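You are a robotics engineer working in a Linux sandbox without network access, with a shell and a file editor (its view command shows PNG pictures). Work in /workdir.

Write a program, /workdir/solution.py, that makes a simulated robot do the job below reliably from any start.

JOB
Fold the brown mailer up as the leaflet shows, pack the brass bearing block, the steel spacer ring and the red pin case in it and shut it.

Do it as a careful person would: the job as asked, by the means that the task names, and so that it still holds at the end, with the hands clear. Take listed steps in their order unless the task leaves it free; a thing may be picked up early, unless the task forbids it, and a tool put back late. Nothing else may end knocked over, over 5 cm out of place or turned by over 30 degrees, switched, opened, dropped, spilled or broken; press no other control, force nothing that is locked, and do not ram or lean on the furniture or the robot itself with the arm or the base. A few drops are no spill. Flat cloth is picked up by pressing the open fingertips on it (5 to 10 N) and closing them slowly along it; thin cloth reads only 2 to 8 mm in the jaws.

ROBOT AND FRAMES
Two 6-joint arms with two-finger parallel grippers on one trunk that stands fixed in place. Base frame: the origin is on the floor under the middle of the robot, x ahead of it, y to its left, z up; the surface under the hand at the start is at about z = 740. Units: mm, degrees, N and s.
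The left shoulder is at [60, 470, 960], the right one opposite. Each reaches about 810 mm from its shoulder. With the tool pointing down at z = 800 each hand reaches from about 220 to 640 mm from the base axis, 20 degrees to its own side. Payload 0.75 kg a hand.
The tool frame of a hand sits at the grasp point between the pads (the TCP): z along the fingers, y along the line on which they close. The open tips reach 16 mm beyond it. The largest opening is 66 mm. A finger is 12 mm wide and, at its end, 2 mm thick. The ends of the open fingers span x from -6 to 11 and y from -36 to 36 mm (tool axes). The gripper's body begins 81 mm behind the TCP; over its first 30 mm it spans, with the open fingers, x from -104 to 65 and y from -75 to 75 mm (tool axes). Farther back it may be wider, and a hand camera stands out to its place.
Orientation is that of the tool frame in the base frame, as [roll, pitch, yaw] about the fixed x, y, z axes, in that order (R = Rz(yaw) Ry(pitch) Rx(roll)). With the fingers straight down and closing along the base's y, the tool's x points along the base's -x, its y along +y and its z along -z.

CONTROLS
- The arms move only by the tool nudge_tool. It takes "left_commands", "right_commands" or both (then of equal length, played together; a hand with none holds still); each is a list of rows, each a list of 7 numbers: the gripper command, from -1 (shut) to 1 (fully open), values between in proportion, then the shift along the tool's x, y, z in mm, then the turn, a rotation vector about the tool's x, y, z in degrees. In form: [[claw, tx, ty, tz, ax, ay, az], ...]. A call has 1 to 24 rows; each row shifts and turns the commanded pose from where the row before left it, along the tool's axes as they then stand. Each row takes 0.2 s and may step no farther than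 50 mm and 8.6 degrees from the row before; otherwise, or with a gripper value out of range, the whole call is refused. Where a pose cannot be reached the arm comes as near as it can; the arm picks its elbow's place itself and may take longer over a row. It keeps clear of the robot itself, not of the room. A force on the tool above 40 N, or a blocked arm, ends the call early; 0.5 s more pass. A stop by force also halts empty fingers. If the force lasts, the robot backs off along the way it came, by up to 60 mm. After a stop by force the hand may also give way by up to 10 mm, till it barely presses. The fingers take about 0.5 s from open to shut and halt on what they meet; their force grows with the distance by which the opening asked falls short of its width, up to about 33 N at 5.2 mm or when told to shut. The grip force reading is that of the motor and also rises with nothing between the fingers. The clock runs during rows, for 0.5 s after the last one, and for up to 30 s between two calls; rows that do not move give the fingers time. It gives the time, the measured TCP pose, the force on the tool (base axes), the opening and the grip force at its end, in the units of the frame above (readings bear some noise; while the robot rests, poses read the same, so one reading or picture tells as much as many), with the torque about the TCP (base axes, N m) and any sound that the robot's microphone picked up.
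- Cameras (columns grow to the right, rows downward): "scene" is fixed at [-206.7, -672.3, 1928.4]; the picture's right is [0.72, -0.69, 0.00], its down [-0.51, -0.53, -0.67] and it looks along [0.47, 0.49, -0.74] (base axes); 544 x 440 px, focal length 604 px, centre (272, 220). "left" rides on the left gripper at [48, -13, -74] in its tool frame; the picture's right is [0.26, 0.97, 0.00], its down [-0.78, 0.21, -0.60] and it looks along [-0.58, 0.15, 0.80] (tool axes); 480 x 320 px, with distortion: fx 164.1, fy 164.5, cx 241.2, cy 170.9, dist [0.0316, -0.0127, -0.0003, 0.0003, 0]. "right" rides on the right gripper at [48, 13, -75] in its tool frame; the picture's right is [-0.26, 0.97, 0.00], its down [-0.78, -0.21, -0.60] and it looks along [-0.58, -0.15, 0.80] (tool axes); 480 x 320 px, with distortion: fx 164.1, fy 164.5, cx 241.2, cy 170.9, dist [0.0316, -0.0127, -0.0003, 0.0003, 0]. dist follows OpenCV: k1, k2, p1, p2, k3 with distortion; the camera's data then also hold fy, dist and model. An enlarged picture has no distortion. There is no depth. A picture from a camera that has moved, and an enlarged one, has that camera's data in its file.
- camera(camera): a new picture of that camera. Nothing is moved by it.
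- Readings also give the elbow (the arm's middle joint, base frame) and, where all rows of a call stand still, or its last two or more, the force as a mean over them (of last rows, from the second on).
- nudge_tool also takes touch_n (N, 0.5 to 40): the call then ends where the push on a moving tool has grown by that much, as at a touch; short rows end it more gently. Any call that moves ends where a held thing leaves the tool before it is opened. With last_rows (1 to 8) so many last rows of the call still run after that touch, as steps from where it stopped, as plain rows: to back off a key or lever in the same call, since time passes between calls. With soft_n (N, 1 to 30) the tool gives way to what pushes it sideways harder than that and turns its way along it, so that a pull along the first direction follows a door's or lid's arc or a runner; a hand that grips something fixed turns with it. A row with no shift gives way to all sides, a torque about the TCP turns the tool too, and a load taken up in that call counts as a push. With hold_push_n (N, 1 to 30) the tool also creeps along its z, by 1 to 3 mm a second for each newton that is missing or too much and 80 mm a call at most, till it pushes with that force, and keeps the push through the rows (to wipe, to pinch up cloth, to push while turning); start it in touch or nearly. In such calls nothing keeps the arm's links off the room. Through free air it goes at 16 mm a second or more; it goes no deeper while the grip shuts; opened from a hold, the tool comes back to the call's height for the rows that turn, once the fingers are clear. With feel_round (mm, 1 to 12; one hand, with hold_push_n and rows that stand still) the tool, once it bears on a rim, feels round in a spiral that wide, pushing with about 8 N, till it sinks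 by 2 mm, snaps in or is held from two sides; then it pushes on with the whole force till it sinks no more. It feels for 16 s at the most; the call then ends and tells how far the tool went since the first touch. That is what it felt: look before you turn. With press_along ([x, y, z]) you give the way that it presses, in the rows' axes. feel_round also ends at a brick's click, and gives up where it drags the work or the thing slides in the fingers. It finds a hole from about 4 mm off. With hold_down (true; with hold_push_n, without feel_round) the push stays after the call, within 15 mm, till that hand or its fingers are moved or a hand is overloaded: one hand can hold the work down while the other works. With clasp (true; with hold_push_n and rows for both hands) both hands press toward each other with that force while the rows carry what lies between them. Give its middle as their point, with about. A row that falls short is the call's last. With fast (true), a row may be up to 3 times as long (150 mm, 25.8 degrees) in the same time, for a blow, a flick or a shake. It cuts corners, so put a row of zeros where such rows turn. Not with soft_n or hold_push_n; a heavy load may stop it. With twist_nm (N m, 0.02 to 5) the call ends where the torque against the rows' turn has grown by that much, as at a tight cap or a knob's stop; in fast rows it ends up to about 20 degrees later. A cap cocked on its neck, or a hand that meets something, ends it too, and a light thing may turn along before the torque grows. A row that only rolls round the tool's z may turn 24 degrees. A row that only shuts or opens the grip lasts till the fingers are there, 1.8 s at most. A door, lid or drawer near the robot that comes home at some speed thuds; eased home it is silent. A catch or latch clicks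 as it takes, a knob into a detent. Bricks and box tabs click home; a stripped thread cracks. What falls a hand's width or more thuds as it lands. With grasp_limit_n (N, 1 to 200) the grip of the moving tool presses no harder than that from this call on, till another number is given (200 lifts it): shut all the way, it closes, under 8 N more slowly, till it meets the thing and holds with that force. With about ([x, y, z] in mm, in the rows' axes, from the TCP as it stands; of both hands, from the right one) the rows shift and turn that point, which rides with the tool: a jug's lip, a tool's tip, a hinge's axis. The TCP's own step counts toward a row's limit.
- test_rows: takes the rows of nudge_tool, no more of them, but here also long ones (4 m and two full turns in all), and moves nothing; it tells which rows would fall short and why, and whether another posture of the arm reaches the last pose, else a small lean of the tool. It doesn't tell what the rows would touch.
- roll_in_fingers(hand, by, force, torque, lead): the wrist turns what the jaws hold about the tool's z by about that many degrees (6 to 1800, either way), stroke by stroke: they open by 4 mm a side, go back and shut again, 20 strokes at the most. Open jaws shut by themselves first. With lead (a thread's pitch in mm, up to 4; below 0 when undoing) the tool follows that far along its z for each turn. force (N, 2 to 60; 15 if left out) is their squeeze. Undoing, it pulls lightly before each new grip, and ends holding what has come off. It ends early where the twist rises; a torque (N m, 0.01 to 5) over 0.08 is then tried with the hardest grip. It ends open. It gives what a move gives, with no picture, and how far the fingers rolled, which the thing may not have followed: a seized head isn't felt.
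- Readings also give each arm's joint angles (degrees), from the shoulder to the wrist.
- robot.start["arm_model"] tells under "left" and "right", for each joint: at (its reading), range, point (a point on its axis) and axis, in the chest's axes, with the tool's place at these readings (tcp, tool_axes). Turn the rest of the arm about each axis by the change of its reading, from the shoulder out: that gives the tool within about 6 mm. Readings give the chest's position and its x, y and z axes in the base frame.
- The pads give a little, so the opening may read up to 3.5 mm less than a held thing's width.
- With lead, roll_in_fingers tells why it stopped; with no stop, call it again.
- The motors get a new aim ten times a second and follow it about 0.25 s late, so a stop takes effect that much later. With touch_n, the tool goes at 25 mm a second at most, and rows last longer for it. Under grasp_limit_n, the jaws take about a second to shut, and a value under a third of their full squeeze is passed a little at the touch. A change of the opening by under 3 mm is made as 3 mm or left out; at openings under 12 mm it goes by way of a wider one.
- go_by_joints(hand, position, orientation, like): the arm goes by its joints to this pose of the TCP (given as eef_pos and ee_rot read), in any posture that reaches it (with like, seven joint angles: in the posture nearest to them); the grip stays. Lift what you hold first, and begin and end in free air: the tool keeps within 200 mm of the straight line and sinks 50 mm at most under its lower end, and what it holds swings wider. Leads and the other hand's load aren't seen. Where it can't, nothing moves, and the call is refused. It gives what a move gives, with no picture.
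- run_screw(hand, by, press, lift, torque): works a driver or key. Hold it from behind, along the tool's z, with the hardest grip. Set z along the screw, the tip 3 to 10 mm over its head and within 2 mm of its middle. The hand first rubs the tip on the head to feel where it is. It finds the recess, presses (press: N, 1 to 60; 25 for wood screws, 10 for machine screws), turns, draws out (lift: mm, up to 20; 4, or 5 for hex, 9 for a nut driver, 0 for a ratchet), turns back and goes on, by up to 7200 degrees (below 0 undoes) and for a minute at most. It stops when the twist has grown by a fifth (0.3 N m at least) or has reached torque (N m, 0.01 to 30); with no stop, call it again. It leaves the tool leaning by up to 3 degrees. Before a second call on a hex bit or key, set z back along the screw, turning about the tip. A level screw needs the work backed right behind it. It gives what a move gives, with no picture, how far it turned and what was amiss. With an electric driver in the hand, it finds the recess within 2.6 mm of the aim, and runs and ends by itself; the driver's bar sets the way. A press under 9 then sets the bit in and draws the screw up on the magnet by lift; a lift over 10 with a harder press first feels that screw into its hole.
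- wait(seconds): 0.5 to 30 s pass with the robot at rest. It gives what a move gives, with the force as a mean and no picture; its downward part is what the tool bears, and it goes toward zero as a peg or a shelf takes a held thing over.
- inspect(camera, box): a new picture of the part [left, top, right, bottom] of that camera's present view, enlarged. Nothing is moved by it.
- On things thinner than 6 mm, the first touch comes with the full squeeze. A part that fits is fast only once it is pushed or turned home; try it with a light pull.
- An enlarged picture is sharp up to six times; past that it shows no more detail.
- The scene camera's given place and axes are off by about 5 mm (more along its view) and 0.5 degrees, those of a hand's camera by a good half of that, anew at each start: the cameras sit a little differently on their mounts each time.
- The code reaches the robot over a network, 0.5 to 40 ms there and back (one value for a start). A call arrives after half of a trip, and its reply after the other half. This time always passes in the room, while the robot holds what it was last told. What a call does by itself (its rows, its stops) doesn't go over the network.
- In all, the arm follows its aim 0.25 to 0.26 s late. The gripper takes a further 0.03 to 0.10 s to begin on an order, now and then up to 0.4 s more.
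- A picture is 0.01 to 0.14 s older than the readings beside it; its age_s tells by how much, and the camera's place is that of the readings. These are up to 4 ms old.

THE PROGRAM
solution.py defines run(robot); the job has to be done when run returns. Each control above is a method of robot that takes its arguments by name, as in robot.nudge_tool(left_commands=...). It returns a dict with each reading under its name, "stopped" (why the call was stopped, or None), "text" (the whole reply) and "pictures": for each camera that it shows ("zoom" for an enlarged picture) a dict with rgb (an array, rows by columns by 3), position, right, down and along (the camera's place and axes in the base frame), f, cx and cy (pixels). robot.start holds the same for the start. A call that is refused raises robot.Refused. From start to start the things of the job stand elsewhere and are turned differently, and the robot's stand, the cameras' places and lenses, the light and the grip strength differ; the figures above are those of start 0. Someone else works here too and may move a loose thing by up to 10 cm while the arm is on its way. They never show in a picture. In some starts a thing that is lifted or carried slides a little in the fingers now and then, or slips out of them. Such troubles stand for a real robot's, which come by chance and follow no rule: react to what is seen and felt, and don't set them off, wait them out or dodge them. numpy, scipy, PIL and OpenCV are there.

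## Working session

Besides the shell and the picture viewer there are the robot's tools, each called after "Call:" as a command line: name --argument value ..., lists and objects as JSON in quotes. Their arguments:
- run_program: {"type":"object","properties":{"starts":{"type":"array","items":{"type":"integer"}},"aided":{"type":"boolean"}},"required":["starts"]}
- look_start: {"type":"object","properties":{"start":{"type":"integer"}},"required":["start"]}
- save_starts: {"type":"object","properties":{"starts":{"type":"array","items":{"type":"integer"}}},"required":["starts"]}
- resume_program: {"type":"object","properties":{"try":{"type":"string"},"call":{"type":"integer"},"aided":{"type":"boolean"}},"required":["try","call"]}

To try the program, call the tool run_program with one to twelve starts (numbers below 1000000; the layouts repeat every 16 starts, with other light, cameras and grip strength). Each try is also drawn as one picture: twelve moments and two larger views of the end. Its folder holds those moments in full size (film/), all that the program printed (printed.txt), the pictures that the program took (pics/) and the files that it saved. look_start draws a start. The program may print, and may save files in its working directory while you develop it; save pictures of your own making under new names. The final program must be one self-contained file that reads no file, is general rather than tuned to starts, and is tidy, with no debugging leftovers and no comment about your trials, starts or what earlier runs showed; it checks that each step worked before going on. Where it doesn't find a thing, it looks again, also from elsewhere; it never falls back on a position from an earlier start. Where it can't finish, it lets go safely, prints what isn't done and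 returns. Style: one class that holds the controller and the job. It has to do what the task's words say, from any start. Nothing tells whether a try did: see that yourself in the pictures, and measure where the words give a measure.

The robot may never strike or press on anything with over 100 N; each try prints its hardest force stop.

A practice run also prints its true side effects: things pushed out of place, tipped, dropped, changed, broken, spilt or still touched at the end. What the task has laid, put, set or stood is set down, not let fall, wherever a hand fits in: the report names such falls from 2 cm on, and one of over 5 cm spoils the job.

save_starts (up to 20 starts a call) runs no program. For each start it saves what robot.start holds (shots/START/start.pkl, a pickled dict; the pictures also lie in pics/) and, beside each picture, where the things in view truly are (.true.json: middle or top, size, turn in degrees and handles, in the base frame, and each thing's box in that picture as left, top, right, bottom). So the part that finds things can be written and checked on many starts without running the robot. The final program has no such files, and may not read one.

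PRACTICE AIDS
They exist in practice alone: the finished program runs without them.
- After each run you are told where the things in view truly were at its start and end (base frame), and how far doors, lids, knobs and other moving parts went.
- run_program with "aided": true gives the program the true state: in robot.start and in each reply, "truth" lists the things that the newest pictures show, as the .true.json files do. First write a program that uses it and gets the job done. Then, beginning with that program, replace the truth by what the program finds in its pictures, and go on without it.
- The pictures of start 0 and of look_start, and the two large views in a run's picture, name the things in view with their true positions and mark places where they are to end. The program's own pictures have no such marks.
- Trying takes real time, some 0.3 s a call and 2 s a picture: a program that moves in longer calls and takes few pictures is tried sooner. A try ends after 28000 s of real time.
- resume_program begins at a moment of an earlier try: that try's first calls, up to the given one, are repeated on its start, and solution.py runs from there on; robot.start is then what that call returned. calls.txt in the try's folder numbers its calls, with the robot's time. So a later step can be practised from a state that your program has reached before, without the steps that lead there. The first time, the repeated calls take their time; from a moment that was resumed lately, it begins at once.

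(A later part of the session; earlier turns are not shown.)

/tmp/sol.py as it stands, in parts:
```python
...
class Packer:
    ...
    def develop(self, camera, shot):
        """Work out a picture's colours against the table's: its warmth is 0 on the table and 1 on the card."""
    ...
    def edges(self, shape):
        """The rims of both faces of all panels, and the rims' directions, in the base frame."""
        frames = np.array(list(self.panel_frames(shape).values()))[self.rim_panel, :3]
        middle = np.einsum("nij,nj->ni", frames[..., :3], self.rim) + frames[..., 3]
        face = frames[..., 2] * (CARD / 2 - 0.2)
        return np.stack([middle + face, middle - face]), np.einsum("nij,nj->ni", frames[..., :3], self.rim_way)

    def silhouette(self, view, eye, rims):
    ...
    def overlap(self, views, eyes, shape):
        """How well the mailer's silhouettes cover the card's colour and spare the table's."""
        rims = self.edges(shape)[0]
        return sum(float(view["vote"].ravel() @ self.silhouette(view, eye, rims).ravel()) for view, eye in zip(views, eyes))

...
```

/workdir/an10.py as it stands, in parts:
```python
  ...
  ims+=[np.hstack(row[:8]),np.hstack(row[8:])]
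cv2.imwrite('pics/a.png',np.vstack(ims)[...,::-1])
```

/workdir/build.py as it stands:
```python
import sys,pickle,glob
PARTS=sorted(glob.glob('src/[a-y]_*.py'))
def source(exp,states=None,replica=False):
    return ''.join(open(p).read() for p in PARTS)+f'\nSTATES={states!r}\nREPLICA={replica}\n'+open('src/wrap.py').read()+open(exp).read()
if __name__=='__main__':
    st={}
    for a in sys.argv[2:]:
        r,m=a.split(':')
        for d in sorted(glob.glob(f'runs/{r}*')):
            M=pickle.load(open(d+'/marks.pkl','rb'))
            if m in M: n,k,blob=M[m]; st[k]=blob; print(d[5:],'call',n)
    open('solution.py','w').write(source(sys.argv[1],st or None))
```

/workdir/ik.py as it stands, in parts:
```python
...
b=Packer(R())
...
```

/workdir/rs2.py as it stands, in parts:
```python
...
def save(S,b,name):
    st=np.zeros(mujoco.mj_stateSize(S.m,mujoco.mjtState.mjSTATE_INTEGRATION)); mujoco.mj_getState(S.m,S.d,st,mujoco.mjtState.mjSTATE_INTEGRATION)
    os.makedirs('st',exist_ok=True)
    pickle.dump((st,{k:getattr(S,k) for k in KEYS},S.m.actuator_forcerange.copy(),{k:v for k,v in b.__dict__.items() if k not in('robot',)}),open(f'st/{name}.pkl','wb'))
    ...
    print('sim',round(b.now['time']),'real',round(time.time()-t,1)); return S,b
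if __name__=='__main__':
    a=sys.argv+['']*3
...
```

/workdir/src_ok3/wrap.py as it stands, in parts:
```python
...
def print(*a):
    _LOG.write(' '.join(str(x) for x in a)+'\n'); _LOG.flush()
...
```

```bash
cd /workdir && cat ik.py | head -20; cat > an13.py <<'E'
from ik import *
import sys,cv2,builtins
from PIL import Image
def load(f):
    d=pickle.load(open(f,'rb')); V=[];Es=[]
    for v in d['views']:
        K=v['lens']; E=v['eye']; b.cast[v['camera']]=v['cast']
        w=b.develop('scene',dict(rgb=v['rgb'],f=K[0,0],fy=K[1,1],cx=K[0,2]+.5,cy=K[1,2]+.5,right=E[:3,0],down=E[:3,1],along=E[:3,2],position=E[:3,3])) if not b.cast.update(scene=v['cast']) else 0
        V.append(w); Es.append(E)
    return d,V,Es
def draw(V,Es,shape,out):
    ims=[]
    for w,E in zip(V,Es):
        m=b.silhouette(w,E,b.edges(shape)[0]); e=m-cv2.erode(m,np.ones((3,3)))
        a=w['rgb'].copy(); a[e>0]=(0,255,0); v=np.repeat(((w['vote']+1)*127).astype(np.uint8)[...,None],3,2); v[e>0]=(0,255,0)
        c=np.zeros((880,544,3),np.uint8); c[:a.shape[0],:a.shape[1]]=a; c[440:440+a.shape[0],:a.shape[1]]=v; ims.append(c)
    Image.fromarray(np.hstack(ims)).save(out)
if __name__=='__main__':
    d,V,Es=load(sys.argv[1]); name=sys.argv[2]
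    for t in range(0,100,14): builtins.print(t,[round(b.overlap([w],[E],d['shape']|{name:t})) for w,E in zip(V,Es)])
    draw(V,Es,d['shape'],'pics/a.png')
E
python3 an13.py runs/057_start7/fit560.pkl tuck
```

```text
"""dev: joint angles along pose lists"""
import pickle,numpy as np
from build import source
open('/tmp/none.py','w').write('')
g={}; exec(compile(source('/tmp/none.py',None,True),'src','exec'),g); globals().update({k:v for k,v in g.items() if k!='print' and not k.startswith('__')})
class R: start=pickle.load(open('shots/0/start.pkl','rb'))
b=Packer(R())
def first(hand,pose):
    heading=np.degrees(np.arctan2(abs(pose[1,3]-b.arm[hand]['points'][0,1]),pose[0,3]))
    f=[b.solve(hand,pose,np.array([heading,20,100,t,55,r])) for t in (0,70,-70) for r in (-100,0,100)]
    return min(f,key=lambda a:(a[1]>1)*1000+abs(a[0][3])+.3*abs(a[0][5])+500*(a[0][4]<0))[0]
def trace(hand,poses,tag=''):
    q=first(hand,b.standby(hand)); last=b.standby(hand); print('--',tag,hand,q.round())
    for P in poses:
        worst=0;jump=0
        for k in range(1,13):
            q0=q; q,m=b.solve(hand,blend(last,P,k/12),q); worst=max(worst,m); jump=max(jump,np.abs(q-q0).max())
        last=P; print('  ',P[:3,3].round(),q.round(),f'MISS{worst:.0f}' if worst>1 else '',f'jump{jump:.0f}' if jump>15 else '')
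0 [24844, 5428, 7011]
14 [22833, 5332, 6874]
28 [21372, 5116, 6648]
42 [21369, 4903, 6419]
56 [21365, 4770, 6267]
70 [21359, 4723, 6206]
84 [21349, 4712, 6201]
98 [21351, 4709, 6202]
```

View /workdir/pics/a.png

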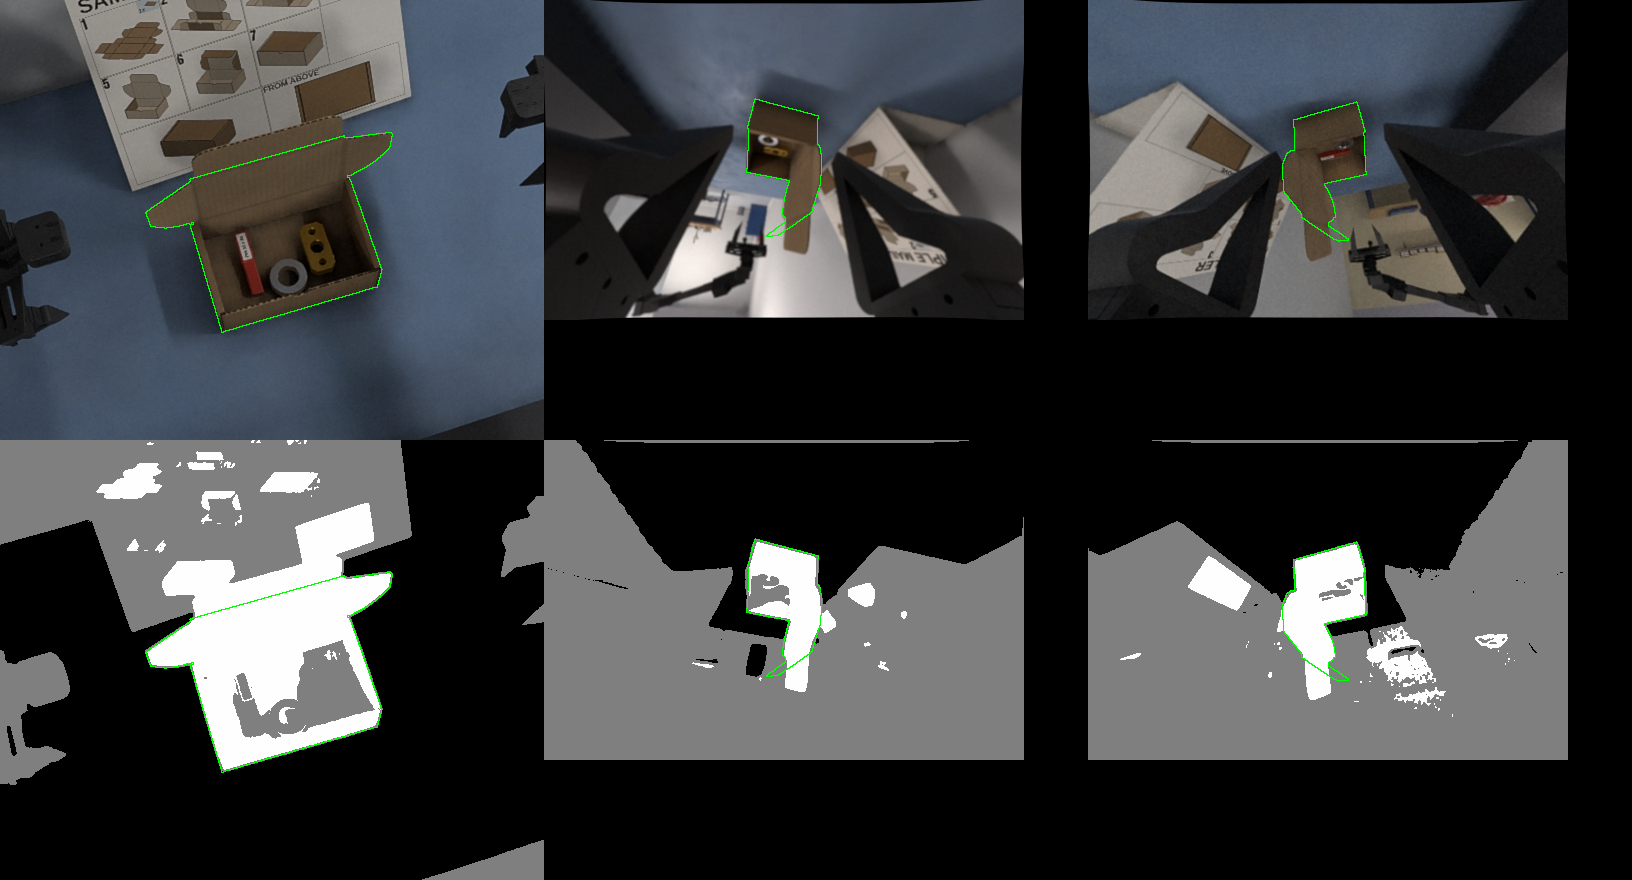

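```bash
cd /workdir && ls && wc -l src/*.py
```

```text
an1.py
an10.py
an11.py
an12.py
an13.py
an2.pkl
an2.py
an3.py
an4.py
an5.py
an6.py
an7.py
an8.py
an9.py
build.py
clr.py
cmd92.py
dev
ed.py
final.py
geo.py
ik.py
kin.py
last.sh
pics
rect.py
rs.py
rs2.py
runs
sheet.py
shots
sim.py
sm.sh
solution.py
src
src_ok1
src_ok2
src_ok3
st
start0
t.py
t1.py
t2.py
t_cal.py
  172 src/a_head.py
  193 src/b_arm.py
  308 src/c_see.py
  446 src/d_job.py
  151 src/e_pack.py
  104 src/f_lid.py
   61 src/g_work.py
  105 src/wrap.py
 1540 total
```

```bash
cd /workdir && cat src/a_head.py src/b_arm.py
```

```text
"""Fold a roll-end mailer, pack three parts in it and shut it, with two soft arms."""
import itertools
import re

import cv2
import numpy as np
from scipy.ndimage import map_coordinates
from scipy.optimize import least_squares
from scipy.spatial.transform import Rotation

TABLE = 740.0
CARD = 2.9
HANDS = ("left", "right")
SIDE = {"left": 1, "right": -1}
OTHER = {"left": "right", "right": "left"}
X, Y, Z = np.eye(3)

RING, BLOCK, CASE = "steel spacer ring", "brass bearing block", "red pin case"
ITEMS = {RING: (50, 50, 16), BLOCK: (70, 34, 16), CASE: (92, 18, 18)}
PLACES = {RING: (-22, 7), CASE: (5, 54), BLOCK: (5, -45)}  # on the mailer's floor
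LEAN = 16  # of the hand, away from the lid, when it packs an item
ATTEMPTS = 3  # at each step
HOVER = 55  # height from which a hand looks at an item

# Arm. Poses are those of the middle of the shut fingertips, which lies at TIP in the tool frame.
TIP = np.array([2.5, 0.0, 16.0])
JOINTS = [0, 1, 3, 4, 5, 6]
STIFFNESS = np.array([60, 200, 220, 30, 50, 10])  # N m per radian
SAG = np.array([0, 0.16, 0.21, 0.58, 0.41, 0.3]) / 100  # degrees per mm of the hand's lever
ELBOW_SAG = 0.19 / 100
FRICTION = np.array([0.29, 0.37, 0.25, 0.25, 0.2, 0.38])  # degrees
LOAD_FRICTION = np.array([0, 0.37, 0.51, 0.17, 0, 0])  # share of the sag
# Outline (x, |y|) of the open fingertips for the finger far from and near to the hand's camera.
FINGER_ENDS = ([(-9.0, 37.7), (-2.7, 33.3), (7.6, 33.3), (5.7, 41.5)],
               [(-9.0, 35.5), (-2.5, 33.2), (7.8, 33.7), (5.0, 41.5)])


def make_panels():
    """The blank in the mailer's frame (x to the lid, y to the left): parent, hinge point, axis, outline."""
    def strip(x0, x1, y0, y1):
        return [(x0, y0), (x1, y0), (x1, y1), (x0, y1)]

    ear = [(69.5, 105), (69.5, 164), (73, 167.3), (122, 167.3), (135, 142), (137, 105)]
    wing = [(142, 97.3), (144, 112), (152, 127), (168, 144), (196, 161), (240, 161), (262, 97.3)]
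    tuck = [(268.8, 92.5), (318, 92.5), (331, 87), (336, 74)]
    panels = {"floor": (None, None, None, strip(-66.5, 66.5, -108.3, 108.3)),
              "front": ("floor", -66.5 * X, Y, strip(-139.8, -66.5, -105.5, 105.5)),
              "back": ("floor", 66.5 * X, -Y, strip(66.5, 139.8, -105.5, 105.5)),
              "lid": ("back", 139.8 * X, -Y, strip(139.8, 268.8, -97.5, 97.5)),
              "tuck": ("lid", 268.8 * X, -Y, tuck + [(x, -y) for x, y in tuck[::-1]])}
    for hand, s in SIDE.items():
        for name, parent, hinge, outline in (
                ("front ear", "front", 104.8, [(-x, y) for x, y in ear]),
                ("back ear", "back", 104.8, ear),
                ("wing", "lid", 97.3, wing),
                ("outer", "floor", 108.3, strip(-68, 68, 108.3, 181.3)),
                ("top", hand + " outer", 181.3, strip(-64, 64, 181.3, 188.1)),
                ("inner", hand + " top", 188.1, [(-64, 188.1), (64, 188.1), (61, 260), (-61, 260)])):
            panels[f"{hand} {name}"] = (parent, s * hinge * Y, s * X, [(x, s * y) for x, y in outline])
    return panels


PANELS = make_panels()
HINGES = list(PANELS)[1:]
PLACE = ("x", "y", "yaw")


def sin(degrees):
    return np.sin(np.radians(degrees))


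def cos(degrees):
    return np.cos(np.radians(degrees))


def unit(v):
    return np.asarray(v, float) / np.linalg.norm(v, axis=-1, keepdims=True)


def way(azimuth, elevation, side=1):
    """A direction, with the azimuth counted from x toward one side."""
    return np.array([cos(elevation) * cos(azimuth), side * cos(elevation) * sin(azimuth), sin(elevation)])


def frame(rotation=np.eye(3), origin=(0, 0, 0)):
    pose = np.eye(4)
    pose[:3, :3], pose[:3, 3] = rotation, origin
    return pose


def rotation(vector):
    """Matrix of a rotation vector in degrees."""
    return cv2.Rodrigues(np.radians(np.asarray(vector, float)))[0]


def rotation_vector(matrix):
    return Rotation.from_matrix(matrix[:3, :3]).as_rotvec(degrees=True)


def turn(axis, degrees, point=np.zeros(3)):
    """The motion that turns about an axis through a point."""
    matrix = rotation(np.multiply(axis, degrees))
    return frame(matrix, point - matrix @ point)


def nudge(six):
    return frame(rotation(six[3:]), six[:3])


def carry(pose, points):
    return np.asarray(points, float) @ pose[:3, :3].T + pose[:3, 3]


def blend(a, b, share):
    return frame(a[:3, :3] @ rotation(share * rotation_vector(a[:3, :3].T @ b[:3, :3])),
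                 a[:3, 3] + share * (b[:3, 3] - a[:3, 3]))


def folded(panel, *angles):
    """The motion that a panel of the flat blank undergoes when the hinges up to it are bent by these angles."""
    if not angles:
        return np.eye(4)
    parent, point, axis, _ = PANELS[panel]
    return folded(parent, *angles[:-1]) @ turn(axis, angles[-1], point + CARD / 2 * Z)


def along_outline(corners, spacing, closed=True):
    """Points spread along a polygon in the plane z = 0, and its direction at each."""
    corners = np.c_[np.array(corners, float), np.zeros(len(corners))]
    points, ways = [], []
    for a, b in list(zip(corners, np.roll(corners, -1, 0)))[:None if closed else -1]:
        count = max(1, round(np.linalg.norm(b - a) / spacing))
        points += [a + (b - a) * k / count for k in range(count)]
        ways += [unit(b - a)] * count
    return np.array(points), np.array(ways)


class Trouble(Exception):
    """A step did not work."""


class Packer:
    def __init__(self, robot):
        self.robot = robot
        self.now = robot.start
        chest = frame(np.array(self.now["chest axes"]).T, self.now["chest position"])
        self.arm = {}
        for hand in HANDS:
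            model = self.now["arm_model"][hand]
            tool = frame(Rotation.from_matrix(np.array(model["tool_axes"]).T).as_matrix(), model["tcp"])
            self.arm[hand] = {"zero": np.array(model["at"])[JOINTS], "range": np.array(model["range"])[JOINTS],
                              "points": carry(chest, np.array(model["point"])[JOINTS]), "tool": chest @ tool,
                              "axes": unit(np.array(model["axis"])[JOINTS]) @ chest[:3, :3].T}
        self.offset = {hand: np.zeros(6) for hand in HANDS}  # true less read joint angles
        self.tip = {hand: TIP.copy() for hand in HANDS}
        self.mount = {camera: np.zeros(6) for camera in HANDS + ("scene",)}  # errors of the cameras' places
        self.overview = robot.start["pictures"]["scene"]
        self.clicks = 0
        self.adrift = set()  # hands whose commanded pose is in doubt after a stop
        self.load = None  # the item being carried
        self.items = {}  # x, y and yaw of each
        self.cast = dict.fromkeys(self.mount, np.array([4.3, 4.45, 4.6]))  # the table's colour in each camera, as logarithms
        self.grip = {hand: self.now[hand + "_grip_width"] for hand in HANDS}
        self.goal, self.aim, self.sent, self.play, self.trim, self.push, self.strain = ({} for _ in range(7))
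        for hand in HANDS:
            self.accept(hand)
        self.shape = dict.fromkeys([*PLACE, *HINGES], 0.0)
        rims = [along_outline(panel[3], 6) for panel in PANELS.values()]
        self.rim = np.vstack([points for points, _ in rims])
        self.rim_way = np.vstack([ways for _, ways in rims])
        self.rim_panel = np.concatenate([np.full(len(points), k) for k, (points, _) in enumerate(rims)])

    # ------------------------------------------------------------------ arms

    def chain(self, hand, angles):
        """The tool's frame and the joints' axes and points at these joint angles."""
        arm, pose, axes, points = self.arm[hand], np.eye(4), [], []
        for axis, point, angle in zip(arm["axes"], arm["points"], angles - arm["zero"]):
            axes.append(pose[:3, :3] @ axis)
            points.append(carry(pose, point))
            pose = pose @ turn(axis, angle, point)
        return pose @ arm["tool"], np.array(axes), np.array(points)

    def solve(self, hand, pose, angles):
        """True joint angles near the given ones that put the fingertips at a pose, and the miss in mm."""
        for _ in range(40):
            tool, axes, points = self.chain(hand, angles)
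            tip = carry(tool, self.tip[hand])
            miss = np.r_[pose[:3, 3] - tip, 3 * rotation_vector(pose[:3, :3] @ tool[:3, :3].T)]
            if np.linalg.norm(miss) < 0.05:
                break
            slopes = np.r_[np.radians(np.cross(axes, tip - points)).T, 3 * axes.T]
            damping = 0.01 + 0.1 * min(30, np.linalg.norm(miss))
            step = np.linalg.solve(slopes.T @ slopes + damping * np.eye(6), slopes.T @ miss)
            angles = np.clip(angles + step * min(1, 15 / np.abs(step).max()), *self.arm[hand]["range"].T)
        return angles, np.linalg.norm(miss)

    def read_angles(self, hand):
        return np.array(self.now[hand + "_joint angles"])[JOINTS]

    def where(self, hand):
        """The fingertips' measured pose."""
        return self.chain(hand, self.read_angles(hand) + self.offset[hand])[0] @ frame(origin=self.tip[hand])

    def accept(self, hand):
        """Take the pose where the hand has come to rest as its command."""
        self.goal[hand] = self.read_angles(hand) + self.offset[hand]
        self.aim[hand] = self.where(hand)
        self.sent[hand] = self.chain(hand, self.read_angles(hand))[0]
        self.play[hand], self.trim[hand], self.strain[hand] = np.zeros((3, 6))
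        self.push[hand] = np.zeros(3)

    def command(self, hand, angles, push=np.zeros(3)):
        """Joint angles to ask for, so that the soft arm reaches these and exerts a force there."""
        tool, axes, points = self.chain(hand, angles)
        strain = np.degrees(np.cross(axes, carry(tool, self.tip[hand]) - points) @ push / 1000 / STIFFNESS)
        step = angles + strain - self.goal[hand] - self.strain[hand]
        self.goal[hand], self.strain[hand], self.push[hand] = angles, strain, push
        self.play[hand] = np.clip(self.play[hand] + step / 0.25, -1, 1)
        self.trim[hand] *= np.exp(-np.abs(step) / 12)
        sag = SAG * (axes * np.cross(Z, carry(tool, -110 * Z) - points)).sum(1)
        sag[1] += ELBOW_SAG * axes[1] @ np.cross(Z, points[2] - points[1])
        drag = (FRICTION + LOAD_FRICTION * np.abs(sag)) * self.play[hand]
        return angles + strain - self.offset[hand] - sag + drag + self.trim[hand]

    def call(self, control, **arguments):
        reply = getattr(self.robot, control)(**arguments)
        if "left_eef_pos" in reply:
            self.now = reply
        self.clicks += str(reply.get("heard")).count("click")
        return reply

    def posture(self, hand, pose):
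        """The joint angles with the least twisted wrist that give a pose."""
        heading = np.degrees(np.arctan2(abs(pose[1, 3] - self.arm[hand]["points"][0, 1]), pose[0, 3]))
        found = [self.solve(hand, pose, np.array([heading, 20, 100, twist, 55, roll]))
                 for twist in (0, 70) for roll in (-110, 0, 110)]
        found = [angles for angles, miss in found if miss < 1]
        if not found:
            raise Trouble(f"the {hand} arm does not reach {pose[:3, 3].round()}")
        return min(found, key=lambda q: abs(q[3]) + 0.3 * abs(q[5]) + 500 * (q[4] < 0))

    def travel(self, poses, grips=None, **options):
        """Go straight through free air, turning the hands the way round that their joints allow."""
        paths = {}
        for hand, pose in poses.items():
            start, end = self.goal[hand], self.posture(hand, pose)
            paths[hand] = [frame(self.chain(hand, start + share * (end - start))[0][:3, :3], blend(self.aim[hand], pose, share)[:3, 3])
                           for share in (1 / 3, 2 / 3)] + [pose]
        self.move(paths, grips, mm=42, degrees=7.8, **options)

    def swing(self, hand, pose):
        """Go through free air by the joints."""
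        angles = self.posture(hand, pose)
        asked = self.command(hand, angles)
        self.aim[hand], self.sent[hand] = pose, self.chain(hand, asked)[0]
        self.adrift.discard(hand)
        reply = self.call("go_by_joints", hand=hand, position=self.sent[hand][:3, 3].tolist(),
                          orientation=Rotation.from_matrix(self.sent[hand][:3, :3]).as_euler("xyz", True).tolist(),
                          like=np.insert(asked, 2, 0).tolist())
        if reply["stopped"]:
            self.accept(hand)
            self.adrift.add(hand)
            raise Trouble(f"the {hand} arm was stopped: {reply['stopped']}")

    def move(self, paths, grips=None, pushes=None, mm=32, degrees=6.5, rest=0, **options):
        """Lead the fingertips straight through poses, given by hand, at so many mm and degrees a row.

        grips gives the opening in mm (one, or one for each pose), pushes the force at each pose
        (mailer's axes, else none), and rest a number of still rows at the end.
        """
        grips = grips or {}
        self.grip.update({hand: grip for hand, grip in grips.items() if np.isscalar(grip)})
        paths = {hand: np.reshape(path, (-1, 4, 4)) for hand, path in ({hand: self.aim[hand] for hand in grips} | paths).items()}
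        legs = max(map(len, paths.values()))
        loads = {hand: np.c_[np.broadcast_to((pushes or {}).get(hand, 0), (legs, 3)) @ self.box[:3, :3].T,
                             np.broadcast_to(grips.get(hand, self.grip[hand]), legs)] for hand in paths}
        steps = [{hand: (self.aim[hand], np.r_[self.push[hand], self.grip[hand]]) for hand in paths}]
        for leg in range(legs):
            ends = {hand: (*steps[-1][hand], path[min(leg, len(path) - 1)], loads[hand][leg]) for hand, path in paths.items()}
            count = 1 + int(max(max(np.linalg.norm((b - a)[:3, 3]) / mm, np.linalg.norm((g - f)[:3]) / 4,
                                    np.linalg.norm(rotation_vector(a[:3, :3].T @ b[:3, :3])) / degrees)
                                for a, f, b, g in ends.values()) - 1e-6)
            steps += [{hand: (blend(a, b, share), f + share * (g - f)) for hand, (a, f, b, g) in ends.items()}
                      for share in np.linspace(0, 1, count + 1)[1:]]
        steps, stumbles = steps[1:] + steps[-1:] * rest, 0
        while steps:
            rows, owners = {hand: [] for hand in paths}, []
            for k, step in enumerate(steps):
                if len(owners) > 21:
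                    break
                for hand, part in self.rows_for(step).items():
                    rows[hand] += part
                owners += [k] * len(part)
            for first in range(0, len(owners), 24):
                reply = self.call("nudge_tool", **{h + "_commands": rows[h][first:first + 24] for h in rows}, **options)
                stop = reply["stopped"] or next((reply[key] for key in reply if "out of reach" in key), None)
                if stop:
                    break
            if stop:
                for hand in rows:
                    self.accept(hand)
                self.adrift.update(rows)
                row, stumbles = re.search(r"row (\d+)", stop), stumbles + 1
                if stumbles > 2 or self.load or not row or not re.search("held thing|take that pose", stop):
                    raise Trouble(f"a move was stopped: {stop}")
            steps = steps[owners[first + int(row[1]) - 1] if stop else owners[-1] + 1:]

    def rows_for(self, step):
        """The rows that bring each hand to a pose, with a force and an opening."""
        targets, rows = {}, {hand: [] for hand in step}
        for hand, (self.aim[hand], (*push, self.grip[hand])) in step.items():
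            angles, miss = self.solve(hand, self.aim[hand], self.goal[hand])
            self.note_miss(hand, miss)
            targets[hand] = self.chain(hand, self.command(hand, angles, np.array(push)))[0]
        shifts = [np.linalg.inv(self.sent[hand]) @ targets[hand] for hand in step]
        parts = 1 + int(max(max(np.linalg.norm(s[:3, 3]) / 49, np.linalg.norm(rotation_vector(s)) / 8.5) for s in shifts))
        for hand, target in targets.items():
            for part in range(parts, 0, -1):
                pose = blend(self.sent[hand], target, 1 / part)
                shift = np.linalg.inv(self.sent[hand]) @ pose
                self.sent[hand] = pose
                claw = float(np.clip(self.grip[hand] / 33 - 1, -1, 1))
                rows[hand].append([claw, *shift[:3, 3].tolist(), *rotation_vector(shift).tolist()])
        return rows

    def note_miss(self, hand, miss):
        pass

    def settle(self, *hands, within=1.0):
        """In free air, work off what the hands still lag behind their aims."""
        for _ in range(3):
            late = [h for h in hands if np.linalg.norm((self.where(h) - self.aim[h])[:3, 3]) > within]
            if not late:
                return
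            for hand in late:
                lag = self.goal[hand] - self.offset[hand] - self.read_angles(hand)
                lag[np.abs(lag) < 0.07] = 0
                self.trim[hand] += np.where(lag * self.play[hand] > 0, np.clip(lag, -1.5, 1.5), 0.4 * lag)
                self.play[hand] = np.where(lag != 0, np.sign(lag), self.play[hand])
            self.move({hand: self.aim[hand] for hand in late})

    def shifted(self, hand, way):
        """The hand's aim, shifted along the mailer's axes."""
        return frame(origin=self.box[:3, :3] @ np.asarray(way, float)) @ self.aim[hand]

    def pose(self, hand, point, azimuth, elevation, roll, within=None):
        """A fingertip pose in the mailer's frame (or within another), with y counted toward the hand's own side.

        Azimuth and elevation point from the fingertips to the wrist. At roll 0 the hand's camera is
        underneath, at 90 it is on the side toward which the azimuth grows.
        """
        s = SIDE[hand]
        z = -way(azimuth, elevation, s)
        x = cos(roll) * way(azimuth, elevation - 90, s) + sin(roll) * way(azimuth + 90, 0, s)
        return (self.box if within is None else within) @ frame(np.c_[x, np.cross(z, x), z], np.multiply(point, (1, s, 1)))

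    @property
    def box(self):
        return self.base_of(self.shape)

    @staticmethod
    def base_of(shape):
        return frame(rotation(shape["yaw"] * Z), (shape["x"], shape["y"], TABLE))
```

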